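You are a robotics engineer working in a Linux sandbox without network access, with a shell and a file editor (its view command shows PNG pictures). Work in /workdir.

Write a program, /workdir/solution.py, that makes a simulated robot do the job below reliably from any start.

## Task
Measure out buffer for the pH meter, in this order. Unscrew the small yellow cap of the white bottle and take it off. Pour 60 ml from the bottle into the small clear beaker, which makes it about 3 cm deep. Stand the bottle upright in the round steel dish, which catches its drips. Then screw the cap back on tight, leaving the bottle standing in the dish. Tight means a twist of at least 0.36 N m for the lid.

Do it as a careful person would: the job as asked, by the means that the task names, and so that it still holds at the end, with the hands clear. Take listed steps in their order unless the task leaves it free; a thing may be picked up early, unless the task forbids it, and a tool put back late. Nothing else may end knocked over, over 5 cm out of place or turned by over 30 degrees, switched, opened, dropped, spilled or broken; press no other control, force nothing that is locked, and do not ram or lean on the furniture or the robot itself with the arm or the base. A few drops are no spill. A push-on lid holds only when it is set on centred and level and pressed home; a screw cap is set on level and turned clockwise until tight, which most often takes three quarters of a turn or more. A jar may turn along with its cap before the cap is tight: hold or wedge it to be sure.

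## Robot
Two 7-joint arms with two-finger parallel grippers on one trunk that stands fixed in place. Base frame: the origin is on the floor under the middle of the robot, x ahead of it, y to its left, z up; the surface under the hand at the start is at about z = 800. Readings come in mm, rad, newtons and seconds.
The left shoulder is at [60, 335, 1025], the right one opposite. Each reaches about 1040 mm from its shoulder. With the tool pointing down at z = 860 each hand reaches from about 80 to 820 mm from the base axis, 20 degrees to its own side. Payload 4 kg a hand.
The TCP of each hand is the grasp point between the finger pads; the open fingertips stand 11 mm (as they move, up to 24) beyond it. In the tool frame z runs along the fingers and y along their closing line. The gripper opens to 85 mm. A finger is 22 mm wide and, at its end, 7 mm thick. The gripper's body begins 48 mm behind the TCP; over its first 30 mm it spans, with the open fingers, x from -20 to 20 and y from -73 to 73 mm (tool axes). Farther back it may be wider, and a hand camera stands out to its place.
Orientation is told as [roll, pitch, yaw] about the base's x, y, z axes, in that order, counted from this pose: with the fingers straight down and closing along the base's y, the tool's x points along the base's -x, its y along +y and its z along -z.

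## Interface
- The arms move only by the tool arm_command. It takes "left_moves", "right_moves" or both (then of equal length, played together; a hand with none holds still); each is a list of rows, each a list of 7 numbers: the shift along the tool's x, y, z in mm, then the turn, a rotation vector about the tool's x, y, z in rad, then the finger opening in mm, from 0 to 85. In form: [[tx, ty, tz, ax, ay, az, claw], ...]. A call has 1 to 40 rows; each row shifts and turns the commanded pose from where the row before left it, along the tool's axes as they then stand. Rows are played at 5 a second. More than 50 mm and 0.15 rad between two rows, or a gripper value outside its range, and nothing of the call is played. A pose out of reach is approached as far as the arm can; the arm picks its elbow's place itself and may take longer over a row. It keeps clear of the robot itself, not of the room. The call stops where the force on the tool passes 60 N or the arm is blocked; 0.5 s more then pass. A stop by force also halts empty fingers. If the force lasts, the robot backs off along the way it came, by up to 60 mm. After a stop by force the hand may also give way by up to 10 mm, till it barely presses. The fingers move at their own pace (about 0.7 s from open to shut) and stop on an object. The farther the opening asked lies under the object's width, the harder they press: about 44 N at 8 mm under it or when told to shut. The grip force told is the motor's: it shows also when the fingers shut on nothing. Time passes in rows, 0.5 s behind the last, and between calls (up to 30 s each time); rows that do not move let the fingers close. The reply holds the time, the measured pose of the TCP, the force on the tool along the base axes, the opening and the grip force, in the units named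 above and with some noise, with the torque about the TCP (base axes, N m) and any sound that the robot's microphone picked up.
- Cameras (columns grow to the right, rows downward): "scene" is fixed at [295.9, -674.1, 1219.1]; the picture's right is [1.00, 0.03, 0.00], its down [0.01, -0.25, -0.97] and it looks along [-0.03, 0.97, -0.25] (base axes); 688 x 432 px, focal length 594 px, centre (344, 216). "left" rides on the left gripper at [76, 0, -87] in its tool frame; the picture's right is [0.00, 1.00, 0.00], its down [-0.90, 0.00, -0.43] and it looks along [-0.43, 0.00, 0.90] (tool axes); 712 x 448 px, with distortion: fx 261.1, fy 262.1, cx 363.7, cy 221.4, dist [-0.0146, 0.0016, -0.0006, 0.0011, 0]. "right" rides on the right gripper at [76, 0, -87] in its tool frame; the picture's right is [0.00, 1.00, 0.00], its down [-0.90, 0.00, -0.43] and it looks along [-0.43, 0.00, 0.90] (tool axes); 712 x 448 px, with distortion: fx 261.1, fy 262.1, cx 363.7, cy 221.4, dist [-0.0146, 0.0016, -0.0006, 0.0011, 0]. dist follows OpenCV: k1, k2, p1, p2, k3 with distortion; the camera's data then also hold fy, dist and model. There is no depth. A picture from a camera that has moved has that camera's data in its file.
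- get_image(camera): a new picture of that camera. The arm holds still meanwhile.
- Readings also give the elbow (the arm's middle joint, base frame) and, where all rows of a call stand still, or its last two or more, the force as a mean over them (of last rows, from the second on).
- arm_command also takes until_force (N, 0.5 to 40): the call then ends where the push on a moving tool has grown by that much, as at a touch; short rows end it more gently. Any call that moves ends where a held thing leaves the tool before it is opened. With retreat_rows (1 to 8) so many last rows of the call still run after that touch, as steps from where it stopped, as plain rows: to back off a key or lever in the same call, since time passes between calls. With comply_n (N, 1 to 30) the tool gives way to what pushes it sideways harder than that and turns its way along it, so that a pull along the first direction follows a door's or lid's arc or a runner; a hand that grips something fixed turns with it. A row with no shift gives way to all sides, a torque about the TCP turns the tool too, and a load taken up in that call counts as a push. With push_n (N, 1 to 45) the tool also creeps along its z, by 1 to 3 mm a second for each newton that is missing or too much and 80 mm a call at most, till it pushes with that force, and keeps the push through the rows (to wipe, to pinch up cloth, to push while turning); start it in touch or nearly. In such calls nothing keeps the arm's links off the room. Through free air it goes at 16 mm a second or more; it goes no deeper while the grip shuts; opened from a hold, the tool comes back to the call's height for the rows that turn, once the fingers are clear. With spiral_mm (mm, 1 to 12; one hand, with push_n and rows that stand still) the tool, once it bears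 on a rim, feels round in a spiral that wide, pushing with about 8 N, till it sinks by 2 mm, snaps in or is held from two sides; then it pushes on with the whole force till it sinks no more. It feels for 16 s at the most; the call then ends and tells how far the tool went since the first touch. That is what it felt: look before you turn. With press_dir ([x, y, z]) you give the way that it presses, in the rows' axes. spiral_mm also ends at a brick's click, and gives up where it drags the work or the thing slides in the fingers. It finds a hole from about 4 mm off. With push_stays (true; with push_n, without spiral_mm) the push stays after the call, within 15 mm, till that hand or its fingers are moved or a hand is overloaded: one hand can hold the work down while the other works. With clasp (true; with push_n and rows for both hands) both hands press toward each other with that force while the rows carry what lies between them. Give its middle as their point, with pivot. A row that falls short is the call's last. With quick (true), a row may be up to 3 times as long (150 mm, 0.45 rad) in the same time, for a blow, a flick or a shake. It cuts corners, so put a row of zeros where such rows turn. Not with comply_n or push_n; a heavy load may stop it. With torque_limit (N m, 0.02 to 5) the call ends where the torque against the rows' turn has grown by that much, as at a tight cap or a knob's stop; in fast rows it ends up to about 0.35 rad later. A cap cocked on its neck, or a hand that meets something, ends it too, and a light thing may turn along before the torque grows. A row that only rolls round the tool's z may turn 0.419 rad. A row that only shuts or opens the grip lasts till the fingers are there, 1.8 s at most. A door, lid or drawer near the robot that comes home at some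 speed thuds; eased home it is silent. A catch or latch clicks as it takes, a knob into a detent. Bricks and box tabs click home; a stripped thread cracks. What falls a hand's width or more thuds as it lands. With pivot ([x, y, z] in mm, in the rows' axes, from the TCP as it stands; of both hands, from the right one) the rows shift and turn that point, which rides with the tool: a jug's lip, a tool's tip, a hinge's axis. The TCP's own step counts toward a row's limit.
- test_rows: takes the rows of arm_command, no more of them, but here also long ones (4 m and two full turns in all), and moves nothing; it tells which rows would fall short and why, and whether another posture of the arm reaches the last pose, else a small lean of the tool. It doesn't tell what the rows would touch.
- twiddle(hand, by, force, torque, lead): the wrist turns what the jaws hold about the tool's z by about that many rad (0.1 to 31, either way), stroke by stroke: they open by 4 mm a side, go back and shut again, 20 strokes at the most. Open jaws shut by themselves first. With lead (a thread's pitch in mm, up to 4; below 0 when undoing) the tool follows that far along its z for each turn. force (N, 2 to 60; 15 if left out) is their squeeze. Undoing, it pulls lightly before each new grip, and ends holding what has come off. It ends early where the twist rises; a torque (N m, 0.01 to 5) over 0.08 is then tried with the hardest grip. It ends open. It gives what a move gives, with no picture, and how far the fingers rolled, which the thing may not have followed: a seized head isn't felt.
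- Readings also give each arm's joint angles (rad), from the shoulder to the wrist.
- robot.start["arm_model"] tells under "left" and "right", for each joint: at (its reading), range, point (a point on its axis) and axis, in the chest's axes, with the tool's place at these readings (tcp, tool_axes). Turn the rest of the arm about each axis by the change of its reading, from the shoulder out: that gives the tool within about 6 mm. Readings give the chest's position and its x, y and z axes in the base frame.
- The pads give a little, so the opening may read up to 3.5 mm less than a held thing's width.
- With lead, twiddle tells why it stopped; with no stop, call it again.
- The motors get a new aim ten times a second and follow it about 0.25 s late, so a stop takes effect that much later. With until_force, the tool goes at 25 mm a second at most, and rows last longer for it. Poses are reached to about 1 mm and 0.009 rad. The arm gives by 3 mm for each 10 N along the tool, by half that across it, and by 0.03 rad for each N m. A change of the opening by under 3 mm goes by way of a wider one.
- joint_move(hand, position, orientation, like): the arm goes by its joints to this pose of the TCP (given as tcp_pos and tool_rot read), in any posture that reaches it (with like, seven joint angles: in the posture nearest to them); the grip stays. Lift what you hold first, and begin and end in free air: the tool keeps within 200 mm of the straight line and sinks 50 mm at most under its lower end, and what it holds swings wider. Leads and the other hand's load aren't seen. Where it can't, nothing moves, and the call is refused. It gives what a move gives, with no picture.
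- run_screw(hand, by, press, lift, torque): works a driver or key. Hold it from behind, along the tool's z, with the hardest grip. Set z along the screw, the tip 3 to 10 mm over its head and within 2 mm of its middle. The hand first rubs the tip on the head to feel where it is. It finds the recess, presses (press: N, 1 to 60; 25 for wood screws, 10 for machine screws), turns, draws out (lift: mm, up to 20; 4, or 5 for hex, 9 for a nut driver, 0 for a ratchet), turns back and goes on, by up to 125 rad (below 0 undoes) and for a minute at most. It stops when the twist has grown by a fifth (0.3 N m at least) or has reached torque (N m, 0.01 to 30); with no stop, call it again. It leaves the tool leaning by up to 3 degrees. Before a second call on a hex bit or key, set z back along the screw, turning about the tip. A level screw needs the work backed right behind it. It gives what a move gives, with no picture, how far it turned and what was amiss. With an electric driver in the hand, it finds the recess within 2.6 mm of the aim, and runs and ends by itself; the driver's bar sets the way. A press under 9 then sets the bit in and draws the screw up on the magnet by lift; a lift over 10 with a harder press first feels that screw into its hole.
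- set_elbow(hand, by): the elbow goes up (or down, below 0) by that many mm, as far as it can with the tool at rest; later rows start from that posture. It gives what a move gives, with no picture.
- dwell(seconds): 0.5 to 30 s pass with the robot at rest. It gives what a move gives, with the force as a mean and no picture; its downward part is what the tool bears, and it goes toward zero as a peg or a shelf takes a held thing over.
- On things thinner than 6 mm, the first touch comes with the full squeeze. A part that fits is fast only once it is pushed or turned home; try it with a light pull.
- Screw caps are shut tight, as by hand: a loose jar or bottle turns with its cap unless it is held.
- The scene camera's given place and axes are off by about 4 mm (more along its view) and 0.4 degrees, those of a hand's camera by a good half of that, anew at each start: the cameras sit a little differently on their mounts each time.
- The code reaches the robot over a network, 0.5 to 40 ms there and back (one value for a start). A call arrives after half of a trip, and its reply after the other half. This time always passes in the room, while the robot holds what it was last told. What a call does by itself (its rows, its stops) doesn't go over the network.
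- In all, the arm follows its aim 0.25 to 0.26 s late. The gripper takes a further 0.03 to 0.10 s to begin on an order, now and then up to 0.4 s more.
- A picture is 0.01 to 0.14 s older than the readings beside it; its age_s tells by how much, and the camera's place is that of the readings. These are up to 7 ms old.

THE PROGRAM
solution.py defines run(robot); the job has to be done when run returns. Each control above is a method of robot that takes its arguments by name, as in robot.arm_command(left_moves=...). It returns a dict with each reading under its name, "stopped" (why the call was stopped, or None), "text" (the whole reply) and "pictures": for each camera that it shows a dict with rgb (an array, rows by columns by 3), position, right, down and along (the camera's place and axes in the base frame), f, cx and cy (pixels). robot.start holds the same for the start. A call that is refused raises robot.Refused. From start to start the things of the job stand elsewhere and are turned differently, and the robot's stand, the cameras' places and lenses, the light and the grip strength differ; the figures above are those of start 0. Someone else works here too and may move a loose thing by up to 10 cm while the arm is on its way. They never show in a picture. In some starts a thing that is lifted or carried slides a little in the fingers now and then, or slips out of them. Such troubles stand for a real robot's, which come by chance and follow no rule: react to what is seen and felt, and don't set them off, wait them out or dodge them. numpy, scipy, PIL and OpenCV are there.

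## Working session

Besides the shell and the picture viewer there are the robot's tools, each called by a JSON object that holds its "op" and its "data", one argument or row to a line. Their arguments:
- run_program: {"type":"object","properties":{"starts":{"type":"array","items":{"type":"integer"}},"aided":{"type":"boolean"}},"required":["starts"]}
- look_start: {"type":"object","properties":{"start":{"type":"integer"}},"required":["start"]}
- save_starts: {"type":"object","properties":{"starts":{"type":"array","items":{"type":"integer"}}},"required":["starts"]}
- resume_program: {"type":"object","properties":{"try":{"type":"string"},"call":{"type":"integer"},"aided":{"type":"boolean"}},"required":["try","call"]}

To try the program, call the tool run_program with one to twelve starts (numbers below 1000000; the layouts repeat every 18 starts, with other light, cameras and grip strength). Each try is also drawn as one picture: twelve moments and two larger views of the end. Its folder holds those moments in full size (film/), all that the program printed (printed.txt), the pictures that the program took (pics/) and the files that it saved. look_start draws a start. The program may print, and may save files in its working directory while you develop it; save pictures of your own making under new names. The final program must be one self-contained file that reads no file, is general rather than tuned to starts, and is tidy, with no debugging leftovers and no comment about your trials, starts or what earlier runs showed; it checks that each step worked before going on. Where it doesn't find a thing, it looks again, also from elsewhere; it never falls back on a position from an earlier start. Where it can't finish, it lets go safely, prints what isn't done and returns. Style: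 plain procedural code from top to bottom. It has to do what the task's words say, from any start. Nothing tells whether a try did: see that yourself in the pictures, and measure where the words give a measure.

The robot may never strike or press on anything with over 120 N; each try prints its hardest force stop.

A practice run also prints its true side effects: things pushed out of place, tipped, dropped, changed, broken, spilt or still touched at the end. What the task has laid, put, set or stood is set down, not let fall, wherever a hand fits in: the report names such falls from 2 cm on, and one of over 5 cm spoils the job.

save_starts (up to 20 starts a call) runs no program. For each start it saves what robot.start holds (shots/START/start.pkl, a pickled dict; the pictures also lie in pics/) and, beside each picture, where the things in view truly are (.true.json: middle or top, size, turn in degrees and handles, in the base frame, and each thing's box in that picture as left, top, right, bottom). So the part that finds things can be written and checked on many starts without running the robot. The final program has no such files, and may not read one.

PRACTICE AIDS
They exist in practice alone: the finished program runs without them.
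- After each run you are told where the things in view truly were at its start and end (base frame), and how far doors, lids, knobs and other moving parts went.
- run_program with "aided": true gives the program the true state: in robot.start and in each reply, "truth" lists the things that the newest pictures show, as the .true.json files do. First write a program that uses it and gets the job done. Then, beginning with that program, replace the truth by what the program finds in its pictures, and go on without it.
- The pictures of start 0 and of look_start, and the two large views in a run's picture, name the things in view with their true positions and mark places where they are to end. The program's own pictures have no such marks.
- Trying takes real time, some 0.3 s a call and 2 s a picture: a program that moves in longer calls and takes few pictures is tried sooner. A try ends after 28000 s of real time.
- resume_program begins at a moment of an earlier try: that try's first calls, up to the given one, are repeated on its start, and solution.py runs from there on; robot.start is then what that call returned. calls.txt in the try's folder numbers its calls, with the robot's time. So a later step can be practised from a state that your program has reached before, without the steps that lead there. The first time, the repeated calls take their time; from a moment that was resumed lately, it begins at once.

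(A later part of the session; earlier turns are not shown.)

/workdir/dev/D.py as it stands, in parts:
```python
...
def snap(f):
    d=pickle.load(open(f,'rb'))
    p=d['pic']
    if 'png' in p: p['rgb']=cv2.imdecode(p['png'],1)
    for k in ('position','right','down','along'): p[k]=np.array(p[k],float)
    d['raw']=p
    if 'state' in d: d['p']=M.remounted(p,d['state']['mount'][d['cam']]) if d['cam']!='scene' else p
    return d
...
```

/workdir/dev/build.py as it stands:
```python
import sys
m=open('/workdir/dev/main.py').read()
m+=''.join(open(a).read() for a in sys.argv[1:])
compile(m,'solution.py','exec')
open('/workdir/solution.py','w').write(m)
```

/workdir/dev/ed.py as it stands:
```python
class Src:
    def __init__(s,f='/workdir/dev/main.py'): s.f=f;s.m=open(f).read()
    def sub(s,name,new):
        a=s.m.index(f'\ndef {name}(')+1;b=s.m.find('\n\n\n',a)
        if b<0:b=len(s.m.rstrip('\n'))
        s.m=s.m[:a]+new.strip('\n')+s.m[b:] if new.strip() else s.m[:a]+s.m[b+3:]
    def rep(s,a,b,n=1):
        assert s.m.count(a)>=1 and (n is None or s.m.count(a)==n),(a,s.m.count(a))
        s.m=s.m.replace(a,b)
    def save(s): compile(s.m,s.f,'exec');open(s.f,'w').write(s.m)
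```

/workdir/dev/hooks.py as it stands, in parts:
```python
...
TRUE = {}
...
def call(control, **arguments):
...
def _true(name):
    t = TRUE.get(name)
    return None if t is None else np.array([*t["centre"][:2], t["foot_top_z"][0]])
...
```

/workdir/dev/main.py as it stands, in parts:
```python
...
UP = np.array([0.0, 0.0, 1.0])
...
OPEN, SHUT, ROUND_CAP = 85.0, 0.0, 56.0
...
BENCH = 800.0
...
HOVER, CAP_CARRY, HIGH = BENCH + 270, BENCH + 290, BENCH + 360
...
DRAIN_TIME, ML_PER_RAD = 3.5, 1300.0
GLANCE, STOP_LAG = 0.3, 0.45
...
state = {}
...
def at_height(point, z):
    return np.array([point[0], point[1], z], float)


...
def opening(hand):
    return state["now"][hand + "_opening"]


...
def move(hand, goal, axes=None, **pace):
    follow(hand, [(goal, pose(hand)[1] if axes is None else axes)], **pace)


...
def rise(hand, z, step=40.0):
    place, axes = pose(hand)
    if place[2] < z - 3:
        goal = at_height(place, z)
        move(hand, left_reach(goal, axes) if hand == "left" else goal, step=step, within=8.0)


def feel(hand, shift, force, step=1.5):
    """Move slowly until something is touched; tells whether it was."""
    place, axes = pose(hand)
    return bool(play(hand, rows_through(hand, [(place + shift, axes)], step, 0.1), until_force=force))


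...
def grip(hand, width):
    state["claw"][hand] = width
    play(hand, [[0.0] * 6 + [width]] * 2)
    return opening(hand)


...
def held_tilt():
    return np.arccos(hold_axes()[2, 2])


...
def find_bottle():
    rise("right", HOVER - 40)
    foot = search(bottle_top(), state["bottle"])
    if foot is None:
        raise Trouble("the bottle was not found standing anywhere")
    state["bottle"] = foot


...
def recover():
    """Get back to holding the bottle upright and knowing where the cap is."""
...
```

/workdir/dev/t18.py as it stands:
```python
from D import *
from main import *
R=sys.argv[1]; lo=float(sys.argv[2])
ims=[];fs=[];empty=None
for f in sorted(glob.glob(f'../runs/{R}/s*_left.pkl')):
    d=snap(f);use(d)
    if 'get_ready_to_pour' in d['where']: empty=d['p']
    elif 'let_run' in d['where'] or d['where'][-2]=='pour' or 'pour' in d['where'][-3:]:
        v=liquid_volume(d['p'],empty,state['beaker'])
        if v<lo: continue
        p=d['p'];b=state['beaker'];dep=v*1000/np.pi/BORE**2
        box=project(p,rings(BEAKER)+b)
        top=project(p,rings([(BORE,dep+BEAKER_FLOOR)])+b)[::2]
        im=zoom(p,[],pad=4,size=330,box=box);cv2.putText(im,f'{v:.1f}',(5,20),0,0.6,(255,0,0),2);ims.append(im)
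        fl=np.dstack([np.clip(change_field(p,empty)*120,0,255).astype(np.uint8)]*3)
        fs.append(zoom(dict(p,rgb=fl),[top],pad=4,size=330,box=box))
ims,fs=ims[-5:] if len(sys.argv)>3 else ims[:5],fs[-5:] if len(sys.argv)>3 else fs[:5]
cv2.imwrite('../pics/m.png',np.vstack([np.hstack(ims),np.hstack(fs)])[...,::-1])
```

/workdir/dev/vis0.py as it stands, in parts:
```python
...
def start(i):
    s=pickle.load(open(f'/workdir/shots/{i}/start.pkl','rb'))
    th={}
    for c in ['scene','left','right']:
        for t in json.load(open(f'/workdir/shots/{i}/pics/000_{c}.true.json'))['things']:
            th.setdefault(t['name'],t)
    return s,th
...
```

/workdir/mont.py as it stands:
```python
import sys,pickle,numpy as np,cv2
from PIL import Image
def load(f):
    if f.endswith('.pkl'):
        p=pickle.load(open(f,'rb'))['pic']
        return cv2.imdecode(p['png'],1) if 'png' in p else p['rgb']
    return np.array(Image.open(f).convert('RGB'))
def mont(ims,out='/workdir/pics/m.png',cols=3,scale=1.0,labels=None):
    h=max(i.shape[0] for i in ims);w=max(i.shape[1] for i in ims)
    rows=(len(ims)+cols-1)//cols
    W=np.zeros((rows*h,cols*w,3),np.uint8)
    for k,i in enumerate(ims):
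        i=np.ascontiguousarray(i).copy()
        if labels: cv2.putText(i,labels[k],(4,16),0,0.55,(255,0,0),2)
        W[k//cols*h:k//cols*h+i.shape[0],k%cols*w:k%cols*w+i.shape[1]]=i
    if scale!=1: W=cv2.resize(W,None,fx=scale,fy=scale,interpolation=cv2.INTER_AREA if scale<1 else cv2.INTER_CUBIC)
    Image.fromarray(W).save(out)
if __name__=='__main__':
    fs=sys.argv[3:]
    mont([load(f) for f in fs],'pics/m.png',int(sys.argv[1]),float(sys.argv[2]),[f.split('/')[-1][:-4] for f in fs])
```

{"op": "run_program", "data": {
  "starts": [3,1,6,10],
  "aided": true
}}

```text
start 3: the program ran to its end; ended at 267 s after 128 calls; force stops 0; side effects: buffer bottle is still touched; picture: runs/018_start3/film.png
truly, at the start (base frame, mm): buffer bottle middle [500.0, -74.0, 894.0], turned -28.0 degrees; beaker middle [508.0, -248.0, 835.0], turned 172.0 degrees; catch dish middle [448.0, 295.0, 823.0], turned 62.0 degrees; lid middle [500.0, -74.0, 983.0], turned -28.0 degrees; brass eyelet middle [650.0, -220.0, 802.0], turned 90.0 degrees; brass eyelet middle [650.0, -130.0, 802.0], turned 90.0 degrees; brass eyelet middle [680.0, -175.0, 802.0], turned 90.0 degrees; leather tab middle [640.0, -330.0, 802.0], turned -90.0 degrees; shoulder pad middle [690.0, 213.0, 806.0]; leather tab middle [710.0, -330.0, 802.0], turned -90.0 degrees; shoulder pad middle [690.0, 23.0, 806.0]
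truly, at the end (base frame, mm): buffer bottle middle [403.0, -257.0, 989.0], turned -37.0 degrees; beaker middle [508.0, -248.0, 835.0], turned 172.0 degrees; catch dish middle [448.0, 295.0, 823.0], turned 62.0 degrees; brass eyelet middle [650.0, -130.0, 802.0], turned 90.0 degrees; brass eyelet middle [680.0, -175.0, 802.0], turned 90.0 degrees; brass eyelet middle [650.0, -220.0, 802.0], turned 90.0 degrees; shoulder pad middle [690.0, 23.0, 806.0]; lid middle [340.0, -20.0, 808.0], turned -156.0 degrees; leather tab middle [640.0, -330.0, 802.0], turned -90.0 degrees; leather tab middle [710.0, -330.0, 802.0], turned -90.0 degrees; eyelet press ram middle [870.0, -220.0, 937.0], slid to -0.0 (shut 0.0, open 42.0); shoulder pad middle [690.0, 213.0, 806.0]; needle detector sense dial middle [859.0, 89.0, 872.0], turned to 0.0 degrees (shut 0.0, open 60.0); tread block middle [680.0, -460.0, 806.0], turned -87.0 degrees; tread block middle [680.0, -550.0, 806.0], turned -95.0 degrees
truly, parts that move: needle detector sense dial turns from 0 (shut) to 60 (open) degrees: 0 at the start, 0 to 0 on the way, 0 at the end; eyelet press ram slides from 0 (shut) to 42 (open) mm: -0 at the start, -0 to -0 on the way, -0 at the end
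[0] t=0.0 survey
[9] t=8.4 grip_bottle
   [27] t=30.1 held_at [ -0.7   -0.   109.99] open 78.6 tilt 0
[27] t=30.1 unscrew_cap
   [33] twiddle dz 8.3  -4.904 strokes: 3 stopped: it has come off its thread and i
[34] t=60.9 lay_cap_down
[41] t=85.4 pour
   [42] slip at 88.1 L [339.1, -16.0, 1164.4] R [499.8, -73.9, 1003.6] ['stopped in row 7 (right hand): the held thing left the tool; the commanded pose is now the measured one']
Trouble: stopped in row 7 (right hand): the held thing left the tool; the commanded pose is now the measured one
[42] t=88.1 recover
   [43] MOVED buffer bottle [498.0, -73.0, 894.0] [467.0, -79.0, 898.0] L [339.0, -16.0, 1164.4] R [499.6, -73.7, 1004.9]
   [44] MOVED buffer bottle [467.0, -79.0, 898.0] [491.0, -69.0, 894.0] L [339.1, -16.0, 1164.4] R [500.6, -72.9, 1070.7]
   [46] find_yellow buffer bottle None err None
[48] t=93.3 grip_bottle
[70] t=111.1 pour
78.0:0 79.0:0 80.0:0 81.0:0 82.0:8 82.0:13 (13+21) 83.0:22 (23+30) 83.3:31 (31+29) 83.3:39 (39+25) 83.3:43 (40+36) 83.3:45 (41+37) 83.3:49 (43+39) 83.3:54 (44+40) 83.3:53 (45+41) 83.3:55 (46+42) 75.8:60 WEIGHED {'full': np.float64(4.635), 'rest': np.float64(4.055)} 59.12334352701326 seen 59.73298024693703
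Done: about 60 ml poured, and the bottle stands capped in the dish

start 1: the program ran to its end; ended at 256 s after 98 calls; force stops 0; side effects: buffer bottle is still touched; picture: runs/018_start1/film.png
truly, at the start (base frame, mm): buffer bottle middle [485.0, 203.0, 894.0], turned 14.0 degrees; beaker middle [527.0, 15.0, 835.0], turned 44.0 degrees; catch dish middle [391.0, 467.0, 823.0], turned 81.0 degrees; lid middle [485.0, 203.0, 983.0], turned 14.0 degrees; brass eyelet middle [600.0, -80.0, 802.0], turned 90.0 degrees; shoulder pad middle [640.0, 73.0, 806.0]; brass eyelet middle [630.0, -125.0, 802.0], turned 90.0 degrees; brass eyelet middle [600.0, -170.0, 802.0], turned 90.0 degrees
truly, at the end (base frame, mm): buffer bottle middle [426.0, -12.0, 991.0], turned 18.0 degrees; beaker middle [527.0, 15.0, 835.0], turned 44.0 degrees; catch dish middle [391.0, 467.0, 823.0], turned 81.0 degrees; shoulder pad middle [640.0, 73.0, 806.0]; shoulder pad middle [640.0, 263.0, 806.0]; brass eyelet middle [600.0, -80.0, 802.0], turned 90.0 degrees; needle detector sense dial middle [809.0, 138.0, 872.0], turned to 0.0 degrees (shut 0.0, open 60.0); brass eyelet middle [630.0, -125.0, 802.0], turned 90.0 degrees; brass eyelet middle [600.0, -170.0, 802.0], turned 90.0 degrees; shade card middle [630.0, 460.0, 802.0], turned -90.0 degrees; needle detector power switch middle [817.0, 343.0, 867.0], turned to -7.0 degrees (shut -7.0, open 7.0); leather tab middle [590.0, -280.0, 802.0], turned -90.0 degrees; leather tab middle [660.0, -280.0, 802.0], turned -90.0 degrees; needle detector middle [930.0, 230.0, 830.0], turned -90.0 degrees
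truly, parts that move: hardness tester power switch turns from -7 (shut) to 7 (open) degrees: -7 at the start, -7 to -7 on the way, -7 at the end; needle detector sense dial turns from 0 (shut) to 60 (open) degrees: 0 at the start, 0 to 0 on the way, 0 at the end; eyelet press ram slides from 0 (shut) to 42 (open) mm: -0 at the start, -0 to -0 on the way, -0 at the end; needle detector power switch turns from -7 (shut) to 7 (open) degrees: -7 at the start, -7 to -7 on the way, -7 at the end; colour meter power switch turns from -7 (shut) to 7 (open) degrees: -7 at the start, -7 to -7 on the way, -7 at the end; plating gauge power switch turns from -7 (shut) to 7 (open) degrees: -7 at the start, -7 to -7 on the way, -7 at the end; colour meter read button slides from 0 (shut) to 3 (open) mm: -0 at the start, -0 to -0 on the way, -0 at the end
[0] t=0.0 survey
[8] t=22.3 grip_bottle
   [13] find_yellow buffer bottle [485.41 197.92 799.97] err [ 0.41 -5.08 -0.03]
   [28] t=45.6 held_at [ -0.79  -0.   110.92] open 79.1 tilt 0
[28] t=45.6 unscrew_cap
   [34] twiddle dz 8.1  -5.428 strokes: 3 stopped: it has come off its thread and i
[35] t=76.2 lay_cap_down
[43] t=100.8 pour
78.0:0 79.0:0 80.0:0 81.0:0 82.0:12 82.2:16 (17+18) 83.1:29 (28+33) 82.9:33 (34+24) 82.9:38 (36+41) 82.9:44 (38+44) 82.9:47 (40+46) 82.9:50 (41+47) 82.9:50 (42+49) 82.9:52 (43+50) 75.5:62 WEIGHED {'full': np.float64(4.654999999999999), 'rest': np.float64(4.0600000000000005)} 60.65239551478072 seen 61.77104301817922
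Done: about 62 ml poured, and the bottle stands capped in the dish

start 6: the program ran to its end; ended at 260 s after 109 calls; force stops 0; side effects: buffer bottle is still touched; picture: runs/018_start6/film.png
truly, at the start (base frame, mm): buffer bottle middle [393.0, -133.0, 894.0], turned -66.0 degrees; beaker middle [459.0, -447.0, 835.0], turned 114.0 degrees; catch dish middle [346.0, 175.0, 823.0], turned 9.0 degrees; lid middle [393.0, -133.0, 983.0], turned -66.0 degrees; shoulder pad middle [640.0, 23.0, 806.0]; brass eyelet middle [600.0, -130.0, 802.0], turned 90.0 degrees; needle detector sense dial middle [809.0, 89.0, 872.0], turned to 0.0 degrees (shut 0.0, open 60.0); shoulder pad middle [640.0, 213.0, 806.0]; tread block middle [630.0, -460.0, 806.0], turned -87.0 degrees; brass eyelet middle [630.0, -175.0, 802.0], turned 90.0 degrees; tread block middle [630.0, -550.0, 806.0], turned -95.0 degrees; leather tab middle [590.0, -330.0, 802.0], turned -90.0 degrees; brass eyelet middle [600.0, -220.0, 802.0], turned 90.0 degrees; eyelet press ram middle [820.0, -220.0, 937.0], slid to -0.0 (shut 0.0, open 42.0); hardness tester head middle [856.0, -500.0, 1042.0], slid to 68.9 (shut 0.0, open 70.0); leather tab middle [660.0, -330.0, 802.0], turned -90.0 degrees
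truly, at the end (base frame, mm): buffer bottle middle [361.0, -410.0, 990.0], turned -103.0 degrees; beaker middle [459.0, -447.0, 835.0], turned 114.0 degrees; catch dish middle [346.0, 175.0, 823.0], turned 9.0 degrees; leather tab middle [590.0, -330.0, 802.0], turned -90.0 degrees; leather tab middle [660.0, -330.0, 802.0], turned -90.0 degrees; tread block middle [630.0, -460.0, 806.0], turned -87.0 degrees; brass eyelet middle [600.0, -220.0, 802.0], turned 90.0 degrees; brass eyelet middle [630.0, -175.0, 802.0], turned 90.0 degrees; tread block middle [630.0, -550.0, 806.0], turned -95.0 degrees; eyelet press ram middle [820.0, -220.0, 937.0], slid to -0.0 (shut 0.0, open 42.0); hardness tester power switch middle [826.0, -500.0, 1007.0], turned to -7.0 degrees (shut -7.0, open 7.0); lot card middle [620.0, -680.0, 801.0], turned -180.0 degrees; hardness tester head middle [856.0, -500.0, 1042.0], slid to 68.9 (shut 0.0, open 70.0); hardness tester middle [875.0, -500.0, 985.0], turned -90.0 degrees; shoulder pad middle [640.0, 23.0, 806.0]
truly, parts that move: needle detector sense dial turns from 0 (shut) to 60 (open) degrees: 0 at the start, 0 to 0 on the way, 0 at the end; eyelet press ram slides from 0 (shut) to 42 (open) mm: -0 at the start, -0 to -0 on the way, -0 at the end; hardness tester head slides from 0 (shut) to 70 (open) mm: 68.9 at the start, 68.9 to 68.9 on the way, 68.9 at the end; needle detector power switch turns from -7 (shut) to 7 (open) degrees: -7 at the start, -7 to -7 on the way, -7 at the end; colour meter read button slides from 0 (shut) to 3 (open) mm: -0 at the start, -0 to -0 on the way, -0 at the end; colour meter power switch turns from -7 (shut) to 7 (open) degrees: -7 at the start, -7 to -7 on the way, -7 at the end; hardness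 tester power switch turns from -7 (shut) to 7 (open) degrees: -7 at the start, -7 to -7 on the way, -7 at the end
[0] t=0.0 survey
[8] t=21.3 grip_bottle
   [26] t=42.7 held_at [  0.8   -0.   110.87] open 79.1 tilt 0
[26] t=42.7 unscrew_cap
   [31] twiddle dz 8.1  -4.904 strokes: 3 stopped: it has come off its thread and i
[32] t=71.0 lay_cap_down
[39] t=94.7 pour
78.0:0 79.0:0 80.0:0 81.0:0 82.0:10 82.3:18 (18+26) 82.7:27 (27+26) 82.7:31 (29+47) 82.7:35 (31+49) 82.7:39 (33+52) 82.7:43 (34+54) 82.7:44 (35+56) 82.7:46 (36+57) 82.7:48 (37+59) 82.7:50 (38+60) 75.2:54 82.0:60 82.3:61 (60+0) 74.8:56 81.6:61 74.1:62 WEIGHED {'full': np.float64(4.640000000000001), 'rest': np.float64(4.08)} 57.084607543323195 seen 62.12982948668602
Done: about 62 ml poured, and the bottle stands capped in the dish

start 10: the program ran to its end; ended at 242 s after 99 calls; force stops 0; side effects: buffer bottle is still touched; picture: runs/018_start10/film.png
truly, at the start (base frame, mm): buffer bottle middle [303.0, -142.0, 894.0], turned -153.0 degrees; beaker middle [528.0, -268.0, 835.0], turned 83.0 degrees; catch dish middle [425.0, 242.0, 823.0], turned -45.0 degrees; lid middle [303.0, -142.0, 983.0], turned -153.0 degrees; brass eyelet middle [600.0, -220.0, 802.0], turned 90.0 degrees; leather tab middle [590.0, -330.0, 802.0], turned -90.0 degrees; brass eyelet middle [600.0, -130.0, 802.0], turned 90.0 degrees; brass eyelet middle [630.0, -175.0, 802.0], turned 90.0 degrees; leather tab middle [660.0, -330.0, 802.0], turned -90.0 degrees; shoulder pad middle [640.0, 23.0, 806.0]
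truly, at the end (base frame, mm): buffer bottle middle [425.0, -267.0, 986.0], turned 170.0 degrees; beaker middle [528.0, -268.0, 835.0], turned 83.0 degrees; catch dish middle [425.0, 242.0, 823.0], turned -45.0 degrees; brass eyelet middle [600.0, -130.0, 802.0], turned 90.0 degrees; brass eyelet middle [630.0, -175.0, 802.0], turned 90.0 degrees; brass eyelet middle [600.0, -220.0, 802.0], turned 90.0 degrees; shoulder pad middle [640.0, 23.0, 806.0]; leather tab middle [590.0, -330.0, 802.0], turned -90.0 degrees; leather tab middle [660.0, -330.0, 802.0], turned -90.0 degrees; eyelet press ram middle [820.0, -220.0, 937.0], slid to -0.0 (shut 0.0, open 42.0); lid middle [322.0, 20.0, 808.0], turned 90.0 degrees; tread block middle [630.0, -460.0, 806.0], turned -87.0 degrees; shoulder pad middle [640.0, 213.0, 806.0]; tread block middle [630.0, -550.0, 806.0], turned -95.0 degrees
truly, parts that move: eyelet press ram slides from 0 (shut) to 42 (open) mm: -0 at the start, -0 to -0 on the way, -0 at the end; needle detector sense dial turns from 0 (shut) to 60 (open) degrees: 0 at the start, 0 to 0 on the way, 0 at the end
[0] t=0.0 survey
[8] t=9.6 grip_bottle
   [26] t=30.2 held_at [  1.32   0.   107.24] open 78.7 tilt 0
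[26] t=30.2 unscrew_cap
   [32] twiddle dz 9.6  -5.079 strokes: 3 stopped: it has come off its thread and i
[33] t=60.5 lay_cap_down
[40] t=85.2 pour
78.0:0 79.0:0 80.0:0 81.0:0 82.0:11 82.4:18 (18+24) 82.8:27 (27+25) 82.8:33 (29+46) 82.8:38 (32+49) 82.8:42 (34+52) 82.8:45 (35+54) 82.8:47 (36+56) 82.8:49 (37+58) 82.8:52 (38+60) 75.3:55 82.1:61 74.6:62 WEIGHED {'full': np.float64(4.635), 'rest': np.float64(4.07)} 57.594291539245624 seen 62.494071565856565
Done: about 62 ml poured, and the bottle stands capped in the dish
```

```bash
cd /workdir/dev && sed -n 72,100p ../runs/018_start6/calls.txt | tr '\n' ';'; python3 - <<'E'
from D import *
for f in sorted(glob.glob('../runs/018_start6/s*_left.pkl'))[-13:-5]:
    d=snap(f);print(f[-13:],d['S']['t'],d['p']['age_s'],d['S']['text'][:80].replace('\n','|'))
E
python3 t18.py 018_start6 30 last; sed -n 41,48p ../runs/018_start3/calls.txt | tr '\n' ';'; ls ../runs/018_start3/film
```

```text
72 177.8 s get_image;73 178.7 s arm_command;74 178.7 s get_image;75 178.8 s get_image;76 179.6 s arm_command;77 179.7 s get_image;78 179.9 s get_image;79 180.7 s arm_command;80 180.7 s get_image;81 181.1 s get_image;82 181.6 s get_image;83 182.0 s get_image;84 182.4 s get_image;85 182.8 s get_image;86 183.3 s get_image;87 183.7 s get_image;88 184.2 s get_image;89 185.3 s arm_command;90 186.8 s dwell;91 186.9 s get_image;92 187.1 s get_image;93 187.8 s arm_command;94 187.9 s get_image;95 188.0 s get_image;96 188.8 s arm_command;97 188.9 s get_image;98 189.8 s arm_command;99 191.3 s dwell;100 191.4 s get_image;s082_left.pkl 180.7 0.045 taken
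s083_left.pkl 180.7 0.032 taken
s084_left.pkl 180.7 0.042 taken
s085_left.pkl 180.7 0.039 taken
s086_left.pkl 180.7 0.046 taken
s087_left.pkl 180.7 0.043 taken
s088_left.pkl 180.7 0.026 taken
s091_left.pkl 186.8 0.044 taken
41 85.4 s joint_move;42 88.1 s arm_command;43 89.8 s arm_command;44 90.8 s arm_command;45 92.1 s arm_command;46 92.1 s get_image;47 93.3 s arm_command;48 93.3 s get_image;00_0s.png
01_15s.png
02_28s.png
03_60s.png
04_70s.png
05_91s.png
06_101s.png
07_113s.png
08_151s.png
09_192s.png
10_236s.png
11_267s.png
```

View /workdir/pics/m.png

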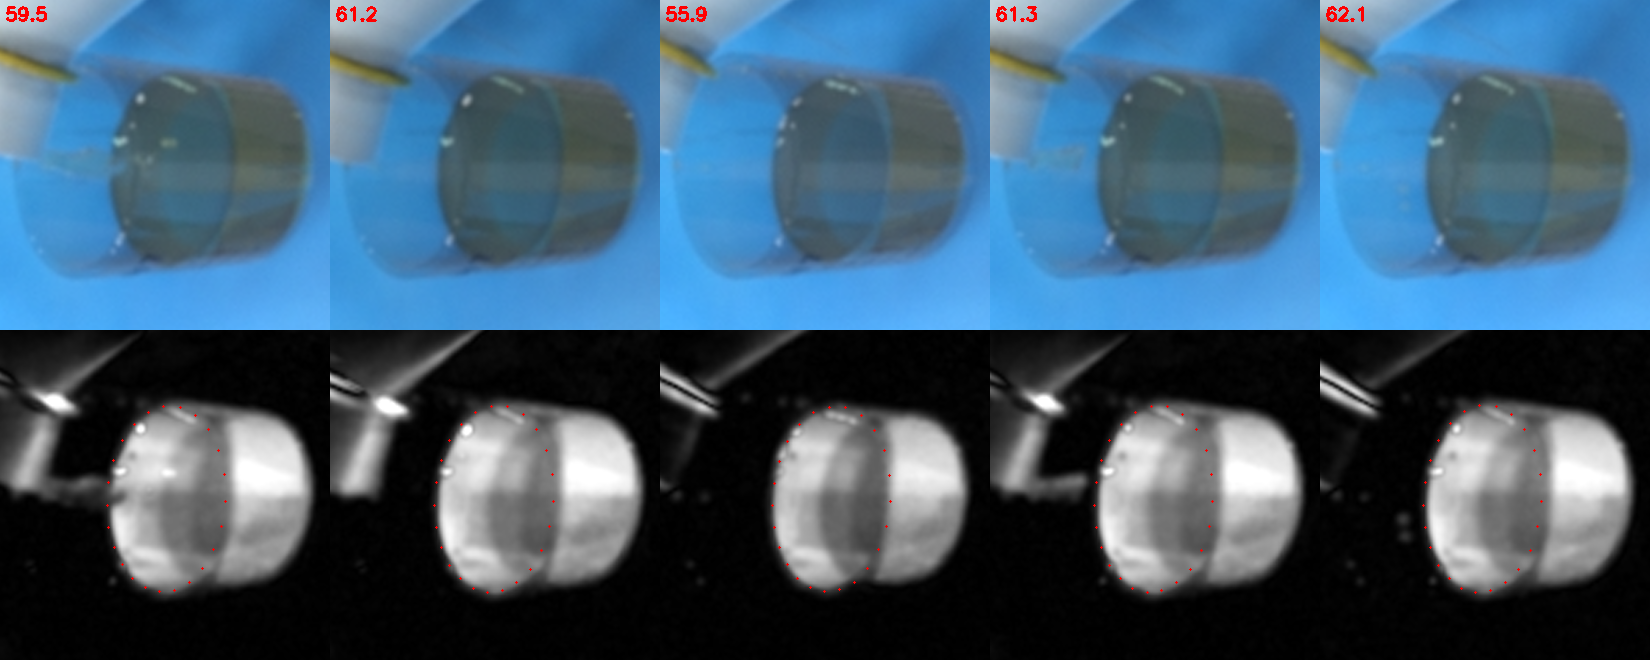

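```bash
cd /workdir/dev && grep -h -i "slip at\|MOVED buffer" ../runs/0{09,10,11,12,13,14,16}_*/printed.txt | cut -c1-170; python3 - <<'E'
import cv2,numpy as np
R='../runs/018_start3/film/'
a=[cv2.imread(R+f) for f in ('04_70s.png','05_91s.png')]
cv2.imwrite('../pics/m.png',np.hstack(a))
E
```

```text
   [24] MOVED buffer bottle [482.0, -208.0, 922.0] [482.0, -208.0, 894.0] L [400.3, 480.8, 1159.6] R [483.3, -208.4, 1004.5]
   [29] MOVED buffer bottle [303.0, -288.0, 919.0] [311.0, -293.0, 894.0] L [399.7, 479.4, 1161.0] R [302.4, -290.7, 1002.8]
   [79] slip at 139.7 L [368.8, 211.3, 1159.6] R [320.0, -187.3, 1005.3] ['stopped in row 7 (right hand): the held thing left the tool; the commanded pose is now the meas
```

View /workdir/pics/m.png

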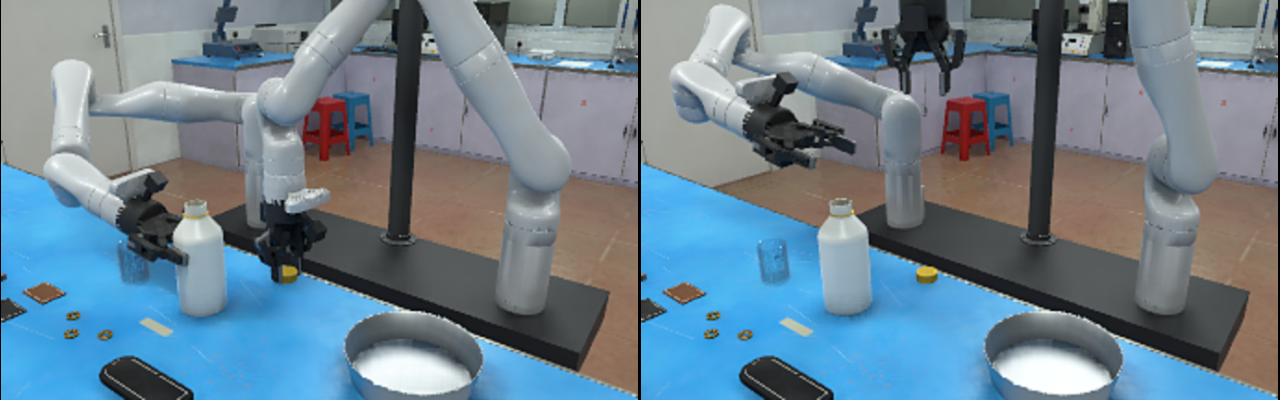

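```bash
cd /workdir && cat > solution.py <<'E'
import cv2, numpy as np
def run(robot):
    s = robot.start
    print({k: s[k] for k in s if k.startswith("right_") and "joint" not in k})
    ims = []
    for i in range(3):
        a = robot.get_image(camera="scene"); b = robot.get_image(camera="right")
        print([t for t in b["truth"] if t["name"] == "buffer bottle"])
        ims.append(np.hstack([cv2.resize(x, (534, 336)) for x in (a["pictures"]["scene"]["rgb"], b["pictures"]["right"]["rgb"])]))
        r = robot.dwell(seconds=1.0)
        print(r["right_opening"], r["right_mean force"])
    cv2.imwrite("seq.png", np.vstack([ims[0], ims[2]])[..., ::-1])
E
```

```text
(no output)
```

{"op": "resume_program", "data": {
  "try": "018_start3",
  "call": 42,
  "aided": true
}}

```text
start 3: the program ran to its end; ended at 92 s after 9 calls; force stops 0; side effects: buffer bottle is still touched; picture: runs/019_start3/film.png
truly, at the start (base frame, mm): buffer bottle middle [500.0, -74.0, 894.0], turned -28.0 degrees; beaker middle [508.0, -248.0, 835.0], turned 172.0 degrees; catch dish middle [448.0, 295.0, 823.0], turned 62.0 degrees; lid middle [500.0, -74.0, 983.0], turned -28.0 degrees; brass eyelet middle [650.0, -220.0, 802.0], turned 90.0 degrees; brass eyelet middle [650.0, -130.0, 802.0], turned 90.0 degrees; brass eyelet middle [680.0, -175.0, 802.0], turned 90.0 degrees; leather tab middle [640.0, -330.0, 802.0], turned -90.0 degrees; shoulder pad middle [690.0, 213.0, 806.0]; leather tab middle [710.0, -330.0, 802.0], turned -90.0 degrees; shoulder pad middle [690.0, 23.0, 806.0]
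truly, at the end (base frame, mm): buffer bottle middle [499.0, -65.0, 897.0], turned -23.0 degrees; beaker middle [508.0, -248.0, 835.0], turned 172.0 degrees; catch dish middle [448.0, 295.0, 823.0], turned 62.0 degrees; lid middle [347.0, -4.0, 808.0], turned -162.0 degrees; brass eyelet middle [650.0, -130.0, 802.0], turned 90.0 degrees; brass eyelet middle [680.0, -175.0, 802.0], turned 90.0 degrees; shoulder pad middle [690.0, 23.0, 806.0]; brass eyelet middle [650.0, -220.0, 802.0], turned 90.0 degrees; leather tab middle [640.0, -330.0, 802.0], turned -90.0 degrees; leather tab middle [710.0, -330.0, 802.0], turned -90.0 degrees; shoulder pad middle [690.0, 213.0, 806.0]; needle detector sense dial middle [859.0, 89.0, 872.0], turned to 0.0 degrees (shut 0.0, open 60.0)
truly, parts that move: eyelet press ram slides from 0 (shut) to 42 (open) mm: -0 at the start, -0 to -0 on the way, -0 at the end; needle detector sense dial turns from 0 (shut) to 60 (open) degrees: 0 at the start, 0 to 0 on the way, 0 at the end
{'right_tcp_pos': [500.2, -74.7, 1005.6], 'right_tool_rot': [-0.016, 1.361, -1.459], 'right_ft_force': [-0.6, -1.0, 5.7], 'right_moment': [-0.04, 0.04, -0.06], 'right_opening': 4.4, 'right_grip_force': 57.9, 'right_elbow': [342.3, -603.8, 1167.5]}
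[{'name': 'buffer bottle', 'centre': [499.0, -65.0, 897.0], 'size': [80.0, 80.0, 188.0], 'yaw': -24.0, 'tilt': 9, 'foot_top_z': [795.0, 999.0]}]
4.4 [-0.85, -0.84, 5.81]
[{'name': 'buffer bottle', 'centre': [499.0, -65.0, 897.0], 'size': [80.0, 80.0, 188.0], 'yaw': -23.0, 'tilt': 10, 'foot_top_z': [795.0, 999.0]}]
4.4 [-0.82, -0.54, 5.92]
[{'name': 'buffer bottle', 'centre': [499.0, -65.0, 897.0], 'size': [80.0, 80.0, 188.0], 'yaw': -23.0, 'tilt': 10, 'foot_top_z': [795.0, 999.0]}]
4.4 [-0.84, -1.02, 5.92]
```

```bash
cd /workdir && python3 dev/build.py && ls runs/019_start3 && grep -h "slip at" runs/*/printed.txt | cut -c1-90; grep -l "left the tool" runs/*/printed.txt
```

```text
calls.txt
film
film.png
pics
printed.txt
seq.png
solution.py
   [79] slip at 139.7 L [368.8, 211.3, 1159.6] R [320.0, -187.3, 1005.3] ['stopped in row 
   [88] slip at 135.8 L [362.8, 502.5, 897.7] R [499.6, -73.7, 909.7] ['stopped in row 6 (
   [42] slip at 88.1 L [339.1, -16.0, 1164.4] R [499.8, -73.9, 1003.6] ['stopped in row 7 
runs/004_start5/printed.txt
runs/013_start12/printed.txt
runs/015_start3/printed.txt
runs/018_start3/printed.txt
```

View /workdir/runs/019_start3/seq.png

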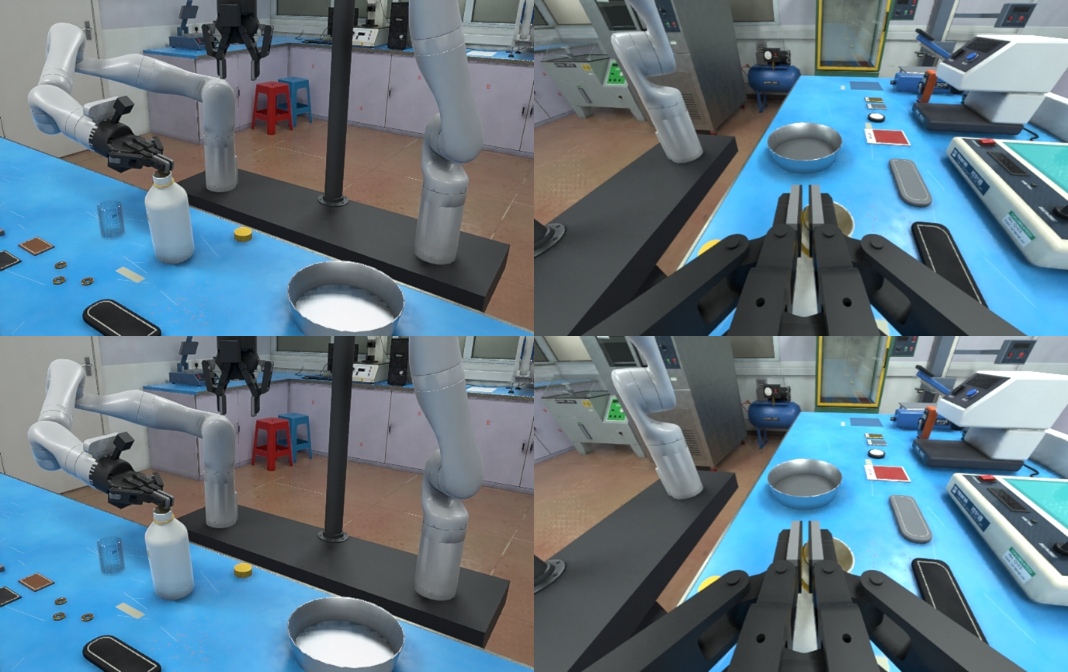

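```bash
cd /workdir/dev && python3 - <<'E'
from ed import Src
s=Src()
s.rep('''    state["now"].update(reply)
''','''    state["now"].update(reply)
    if "t" in reply:
        state["epoch"] = reply["t"] - time.process_time()
''')
s.rep('''def pose(hand):
''','''def clock():
    """The robot's time, carried on from its last reading by this program's computing and pauses."""
    return state["epoch"] + time.process_time()


def pause(seconds):
    time.sleep(seconds)
    state["epoch"] += seconds


def pose(hand):
''')
s.rep("""            time.sleep(GLANCE)
""","""            pause(GLANCE)
""")
s.rep("""        seen, clock = state["now"]["t"] - picture["age_s"], time.process_time() - picture["age_s"]
""","""        seen = clock() - picture["age_s"]
""")
s.rep("""        wait = -DRAIN_TIME * np.log(1 - missing / max(coming, missing + 1, 1))
        wait -= time.process_time() - clock + STOP_LAG
        if wait < GLANCE:
            time.sleep(max(wait, 0.0))
            break
        if coming < missing + 4:
            tilt = held_tilt() + min((missing + 9 - coming) / ML_PER_RAD, np.radians(0.5))
""","""        wait = seen - DRAIN_TIME * np.log(1 - missing / max(coming, missing + 1, 1)) - STOP_LAG - clock()
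        if wait < GLANCE:
            pause(max(wait, 0.0))
            break
        if coming < missing + 6:
            tilt = held_tilt() + min((missing + 11 - coming) / ML_PER_RAD, np.radians(0.5))
""")
s.rep("""        call("dwell", seconds=1.0)
        state["poured"]""","""        call("dwell", seconds=SETTLE_TIME)
        state["poured"]""")
s.rep("GLANCE, STOP_LAG = 0.3, 0.45","GLANCE, STOP_LAG, SETTLE_TIME = 0.3, 0.4, 5.0")
s.rep('''def release_bottle():
''','''def free_right_hand():
    """After a slip: set the bottle down if it still hangs by its neck, and get clear without dragging it."""
    place = pose("right")[0]
    if opening("right") > 25:
        feel("right", -UP * max(place[2] - BENCH - 150, 0), 3.0)
        grip("right", OPEN)
    state.update(holding=False, tilt=0.0, in_dish=False, bottle=at_height(place, BENCH))
    rise("right", HOVER, step=10.0)
    grip("right", OPEN)


def release_bottle():
''')
s.rep('''        state.update(holding=False, tilt=0.0, in_dish=False, bottle=at_height(pose("right")[0], BENCH))
        grip("right", OPEN)
        rise("right", HOVER)
        find_bottle()
''','''        free_right_hand()
        find_bottle()
''')
s.save()
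E
grep -l "MOVED buffer" ../runs/*/printed.txt; grep -h -B3 -A3 "MOVED buffer bottle \[482\|MOVED buffer bottle \[303" ../runs/*/printed.txt | cut -c1-110; ls ../runs/018_start3/state*
cat > res.py <<'E'

RESUME = "/workdir/runs/018_start3/state042.pkl"
def resumed():
    recover()
E
cd .. && python3 dev/build.py dev/hooks.py dev/res.py
```

```text
../runs/012_start8/printed.txt
../runs/013_start12/printed.txt
../runs/018_start3/printed.txt
[22] t=25.7 stand_on_bench
Trouble: the bottle has left the fingers
[23] t=27.9 recover
   [24] MOVED buffer bottle [482.0, -208.0, 922.0] [482.0, -208.0, 894.0] L [400.3, 480.8, 1159.6] R [483.3, -
[27] t=34.6 grip_bottle
[42] t=49.5 unscrew_cap
[42] t=49.5 stand_on_bench
--
[27] t=43.4 stand_on_bench
Trouble: the bottle has left the fingers
[28] t=45.5 recover
   [29] MOVED buffer bottle [303.0, -288.0, 919.0] [311.0, -293.0, 894.0] L [399.7, 479.4, 1161.0] R [302.4, -
[32] t=52.8 grip_bottle
[51] t=70.5 unscrew_cap
[51] t=70.5 stand_on_bench
../runs/018_start3/state027.pkl
../runs/018_start3/state034.pkl
../runs/018_start3/state041.pkl
../runs/018_start3/state042.pkl
../runs/018_start3/state070.pkl
```

{"op": "resume_program", "data": {
  "try": "018_start3",
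  "call": 42,
  "aided": true
}}

```text
start 3: the program crashed; ended at 88 s after 1 calls; force stops 0; side effects: none; picture: runs/020_start3/film.png
truly, at the start (base frame, mm): buffer bottle middle [500.0, -74.0, 894.0], turned -28.0 degrees; beaker middle [508.0, -248.0, 835.0], turned 172.0 degrees; catch dish middle [448.0, 295.0, 823.0], turned 62.0 degrees; lid middle [500.0, -74.0, 983.0], turned -28.0 degrees; brass eyelet middle [650.0, -220.0, 802.0], turned 90.0 degrees; brass eyelet middle [650.0, -130.0, 802.0], turned 90.0 degrees; brass eyelet middle [680.0, -175.0, 802.0], turned 90.0 degrees; leather tab middle [640.0, -330.0, 802.0], turned -90.0 degrees; shoulder pad middle [690.0, 213.0, 806.0]; leather tab middle [710.0, -330.0, 802.0], turned -90.0 degrees; shoulder pad middle [690.0, 23.0, 806.0]
truly, at the end (base frame, mm): buffer bottle middle [496.0, -88.0, 894.0], turned 20.0 degrees; beaker middle [508.0, -248.0, 835.0], turned 172.0 degrees; catch dish middle [448.0, 295.0, 823.0], turned 62.0 degrees; lid middle [347.0, -4.0, 808.0], turned -162.0 degrees; brass eyelet middle [650.0, -130.0, 802.0], turned 90.0 degrees; brass eyelet middle [680.0, -175.0, 802.0], turned 90.0 degrees; shoulder pad middle [690.0, 23.0, 806.0]; brass eyelet middle [650.0, -220.0, 802.0], turned 90.0 degrees; leather tab middle [640.0, -330.0, 802.0], turned -90.0 degrees; leather tab middle [710.0, -330.0, 802.0], turned -90.0 degrees; shoulder pad middle [690.0, 213.0, 806.0]; needle detector sense dial middle [859.0, 89.0, 872.0], turned to 0.0 degrees (shut 0.0, open 60.0)
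truly, parts that move: needle detector sense dial turns from 0 (shut) to 60 (open) degrees: 0 at the start, 0 to 0 on the way, 0 at the end
[42] t=87.1 recover
   [43] slip at 88.2 L [338.8, -15.6, 1164.2] R [499.4, -73.7, 1018.3] ['stopped in row 3 (right hand): the held thing left the tool; the commanded pose is now the measured one']
Traceback (most recent call last):
  File "solution.py", line 1236, in run
    resumed()
    ~~~~~~~^^
  File "solution.py", line 1240, in resumed
    recover()
    ~~~~~~~^^
  File "solution.py", line 1181, in g
    r = f(*a, **k)
  File "solution.py", line 1077, in recover
    free_right_hand()
    ~~~~~~~~~~~~~~~^^
  File "solution.py", line 748, in free_right_hand
    rise("right", HOVER, step=10.0)
    ~~~~^^^^^^^^^^^^^^^^^^^^^^^^^^^
  File "solution.py", line 190, in rise
    move(hand, left_reach(goal, axes) if hand == "left" else goal, step=step, within=8.0)
    ~~~~^^^^^^^^^^^^^^^^^^^^^^^^^^^^^^^^^^^^^^^^^^^^^^^^^^^^^^^^^^^^^^^^^^^^^^^^^^^^^^^^^
  File "solution.py", line 176, in move
    follow(hand, [(goal, pose(hand)[1] if axes is None else axes)], **pace)
    ~~~~~~^^^^^^^^^^^^^^^^^^^^^^^^^^^^^^^^^^^^^^^^^^^^^^^^^^^^^^^^^^^^^^^^^
  File "solution.py", line 166, in follow
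    stopped = play(hand, rows_through(hand, poses, step, twist))
  File "solution.py", line 152, in play
    stopped = call("arm_command", **{hand + "_moves": rows[first:first + 40]}, **options)["stopped"]
              ~~~~^^^^^^^^^^^^^^^^^^^^^^^^^^^^^^^^^^^^^^^^^^^^^^^^^^^^^^^^^^^^^^^^^^^^^^^
  File "solution.py", line 1152, in call
    r = _call(control, **arguments)
  File "solution.py", line 112, in call
    raise Slip(reply["stopped"])
<run_path>.Slip: stopped in row 3 (right hand): the held thing left the tool; the commanded pose is now the measured one
```

```bash
cd /workdir/dev && python3 - <<'E'
from ed import Src
s=Src()
s.sub("free_right_hand",'''def free_right_hand():
    """After a slip: lower the bottle if it still hangs by its neck, else lift the fingers off its rim; then open."""
    place = pose("right")[0]
    with suppress(Slip):
        if opening("right") > 25:
            feel("right", -UP * max(place[2] - BENCH - 150, 0), 3.0)
        else:
            move("right", place + 35 * UP, step=5.0)
    state.update(holding=False, tilt=0.0, in_dish=False, bottle=at_height(place, BENCH))
    grip("right", OPEN)
    rise("right", HOVER)
''')
s.rep("import time\n","import time\nfrom contextlib import suppress\n")
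s.save()
E
grep -n "^2[1-5] " ../runs/012_start8/calls.txt; grep -n "^2[6-9] " ../runs/013_start12/calls.txt; ls ../runs/012_start8/state023.pkl ../runs/013_start12/state028.pkl
cat > res.py <<'E'

def run(robot):
    x = robot.start["right_tcp_pos"]
    f = "018_start3/state042.pkl" if x[1] > -100 else "012_start8/state023.pkl" if x[0] > 400 else "013_start12/state028.pkl"
    state.update(in_dish=False, cap_loose=False)
    state.update(pickle.load(open("/workdir/runs/" + f, "rb")))
    state.update(robot=robot, now=dict(robot.start))
    print("opening", opening("right"), robot.start["right_ft_force"])
    _g = grip
    def g(hand, width):
        b = _true("buffer bottle")
        r = _g(hand, width)
        print("grip", width, "foot before", b, "after", _true("buffer bottle"), TRUE["buffer bottle"].get("tilt"))
        return r
    globals()["grip"] = g
    recover()
E
cd .. && python3 dev/build.py dev/hooks.py dev/res.py
```

```text
21:21 25.7 s arm_command
22:22 25.7 s get_image
23:23 27.9 s arm_command
24:24 29.3 s arm_command
25:25 30.3 s arm_command
26:26 43.4 s arm_command
27:27 43.4 s get_image
28:28 45.5 s arm_command
29:29 47.2 s arm_command
../runs/012_start8/state023.pkl
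../runs/013_start12/state028.pkl
```

{"op": "resume_program", "data": {
  "try": "018_start3",
  "call": 42,
  "aided": true
}}

```text
start 3: the program ran to its end; ended at 113 s after 28 calls; force stops 0; side effects: buffer bottle is still touched; picture: runs/021_start3/film.png
truly, at the start (base frame, mm): buffer bottle middle [500.0, -74.0, 894.0], turned -28.0 degrees; beaker middle [508.0, -248.0, 835.0], turned 172.0 degrees; catch dish middle [448.0, 295.0, 823.0], turned 62.0 degrees; lid middle [500.0, -74.0, 983.0], turned -28.0 degrees; brass eyelet middle [650.0, -220.0, 802.0], turned 90.0 degrees; brass eyelet middle [650.0, -130.0, 802.0], turned 90.0 degrees; brass eyelet middle [680.0, -175.0, 802.0], turned 90.0 degrees; leather tab middle [640.0, -330.0, 802.0], turned -90.0 degrees; shoulder pad middle [690.0, 213.0, 806.0]; leather tab middle [710.0, -330.0, 802.0], turned -90.0 degrees; shoulder pad middle [690.0, 23.0, 806.0]
truly, at the end (base frame, mm): buffer bottle middle [497.0, -100.0, 894.0], turned 51.0 degrees; beaker middle [508.0, -248.0, 835.0], turned 172.0 degrees; catch dish middle [448.0, 295.0, 823.0], turned 62.0 degrees; brass eyelet middle [650.0, -130.0, 802.0], turned 90.0 degrees; lid middle [347.0, -4.0, 808.0], turned -162.0 degrees; brass eyelet middle [650.0, -220.0, 802.0], turned 90.0 degrees; brass eyelet middle [680.0, -175.0, 802.0], turned 90.0 degrees; shoulder pad middle [690.0, 23.0, 806.0]; leather tab middle [640.0, -330.0, 802.0], turned -90.0 degrees; leather tab middle [710.0, -330.0, 802.0], turned -90.0 degrees; shoulder pad middle [690.0, 213.0, 806.0]; eyelet press ram middle [870.0, -220.0, 937.0], slid to -0.0 (shut 0.0, open 42.0); needle detector sense dial middle [859.0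, 89.0, 872.0], turned to 0.0 degrees (shut 0.0, open 60.0); tread block middle [680.0, -460.0, 806.0], turned -87.0 degrees; calibration tile middle [670.0, 540.0, 806.0], turned 90.0 degrees
truly, parts that move: needle detector sense dial turns from 0 (shut) to 60 (open) degrees: 0 at the start, 0 to 0 on the way, 0 at the end; eyelet press ram slides from 0 (shut) to 42 (open) mm: -0 at the start, -0 to -0 on the way, -0 at the end
opening 4.4 [-0.6, -1.0, 5.7]
[0] t=87.1 recover
   [1] slip at 88.3 L [338.8, -15.6, 1164.2] R [499.3, -73.6, 1012.4] ['stopped in row 4 (right hand): the held thing left the tool; the commanded pose is now the measured one']
grip 85.0 foot before None after [ 498. -101.  800.] 0
   [5] find_yellow buffer bottle None err None
[7] t=93.4 grip_bottle
grip 0.0 foot before [ 498. -101.  800.] after [ 497. -100.  800.] 0
   [28] t=112.8 held_at [ -0.22  -0.   109.63] open 76.6 tilt 0
```

{"op": "resume_program", "data": {
  "try": "012_start8",
  "call": 23,
  "aided": true
}}

```text
start 8: the program ran to its end; ended at 58 s after 24 calls; force stops 0; side effects: buffer bottle is still touched; picture: runs/022_start8/film.png
truly, at the start (base frame, mm): buffer bottle middle [483.0, -207.0, 894.0], turned 156.0 degrees; beaker middle [533.0, -457.0, 835.0], turned 141.0 degrees; catch dish middle [380.0, 331.0, 823.0], turned -168.0 degrees; lid middle [483.0, -207.0, 983.0], turned 156.0 degrees; leather tab middle [590.0, -330.0, 802.0], turned -90.0 degrees; brass eyelet middle [600.0, -220.0, 802.0], turned 90.0 degrees
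truly, at the end (base frame, mm): buffer bottle middle [483.0, -205.0, 894.0], turned 160.0 degrees; beaker middle [533.0, -457.0, 835.0], turned 141.0 degrees; catch dish middle [380.0, 331.0, 823.0], turned -168.0 degrees; lid middle [483.0, -205.0, 984.0], turned 160.0 degrees; brass eyelet middle [600.0, -220.0, 802.0], turned 90.0 degrees; brass eyelet middle [600.0, -130.0, 802.0], turned 90.0 degrees; brass eyelet middle [630.0, -175.0, 802.0], turned 90.0 degrees; leather tab middle [590.0, -330.0, 802.0], turned -90.0 degrees; leather tab middle [660.0, -330.0, 802.0], turned -90.0 degrees; shoulder pad middle [640.0, 23.0, 806.0]; tread block middle [630.0, -460.0, 806.0], turned -87.0 degrees; eyelet press ram middle [820.0, -220.0, 937.0], slid to -0.0 (shut 0.0, open 42.0); tread block middle [630.0, -550.0, 806.0], turned -95.0 degrees; calibration tile middle [620.0, 540.0, 806.0], turned 90.0 degrees; shade card middle [630.0, 410.0, 802.0], turned -90.0 degrees; needle detector sense dial middle [809.0, 89.0, 872.0], turned to 0.0 degrees (shut 0.0, open 60.0)
truly, parts that move: hardness tester power switch turns from -7 (shut) to 7 (open) degrees: -7 at the start, -7 to -7 on the way, -7 at the end; eyelet press ram slides from 0 (shut) to 42 (open) mm: -0 at the start, -0 to -0 on the way, -0 at the end; hardness tester head slides from 0 (shut) to 70 (open) mm: 68.9 at the start, 68.9 to 68.9 on the way, 68.9 at the end; needle detector sense dial turns from 0 (shut) to 60 (open) degrees: 0 at the start, 0 to 0 on the way, 0 at the end
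opening 39.1 [0.5, 0.7, -5.1]
[0] t=28.4 recover
grip 85.0 foot before [ 484. -206.  800.] after [ 484. -206.  800.] 0
[5] t=39.9 grip_bottle
grip 0.0 foot before [ 484. -206.  800.] after [ 483. -205.  800.] 0
   [24] t=58.0 held_at [ -1.74  -0.   109.03] open 78.8 tilt 0
```

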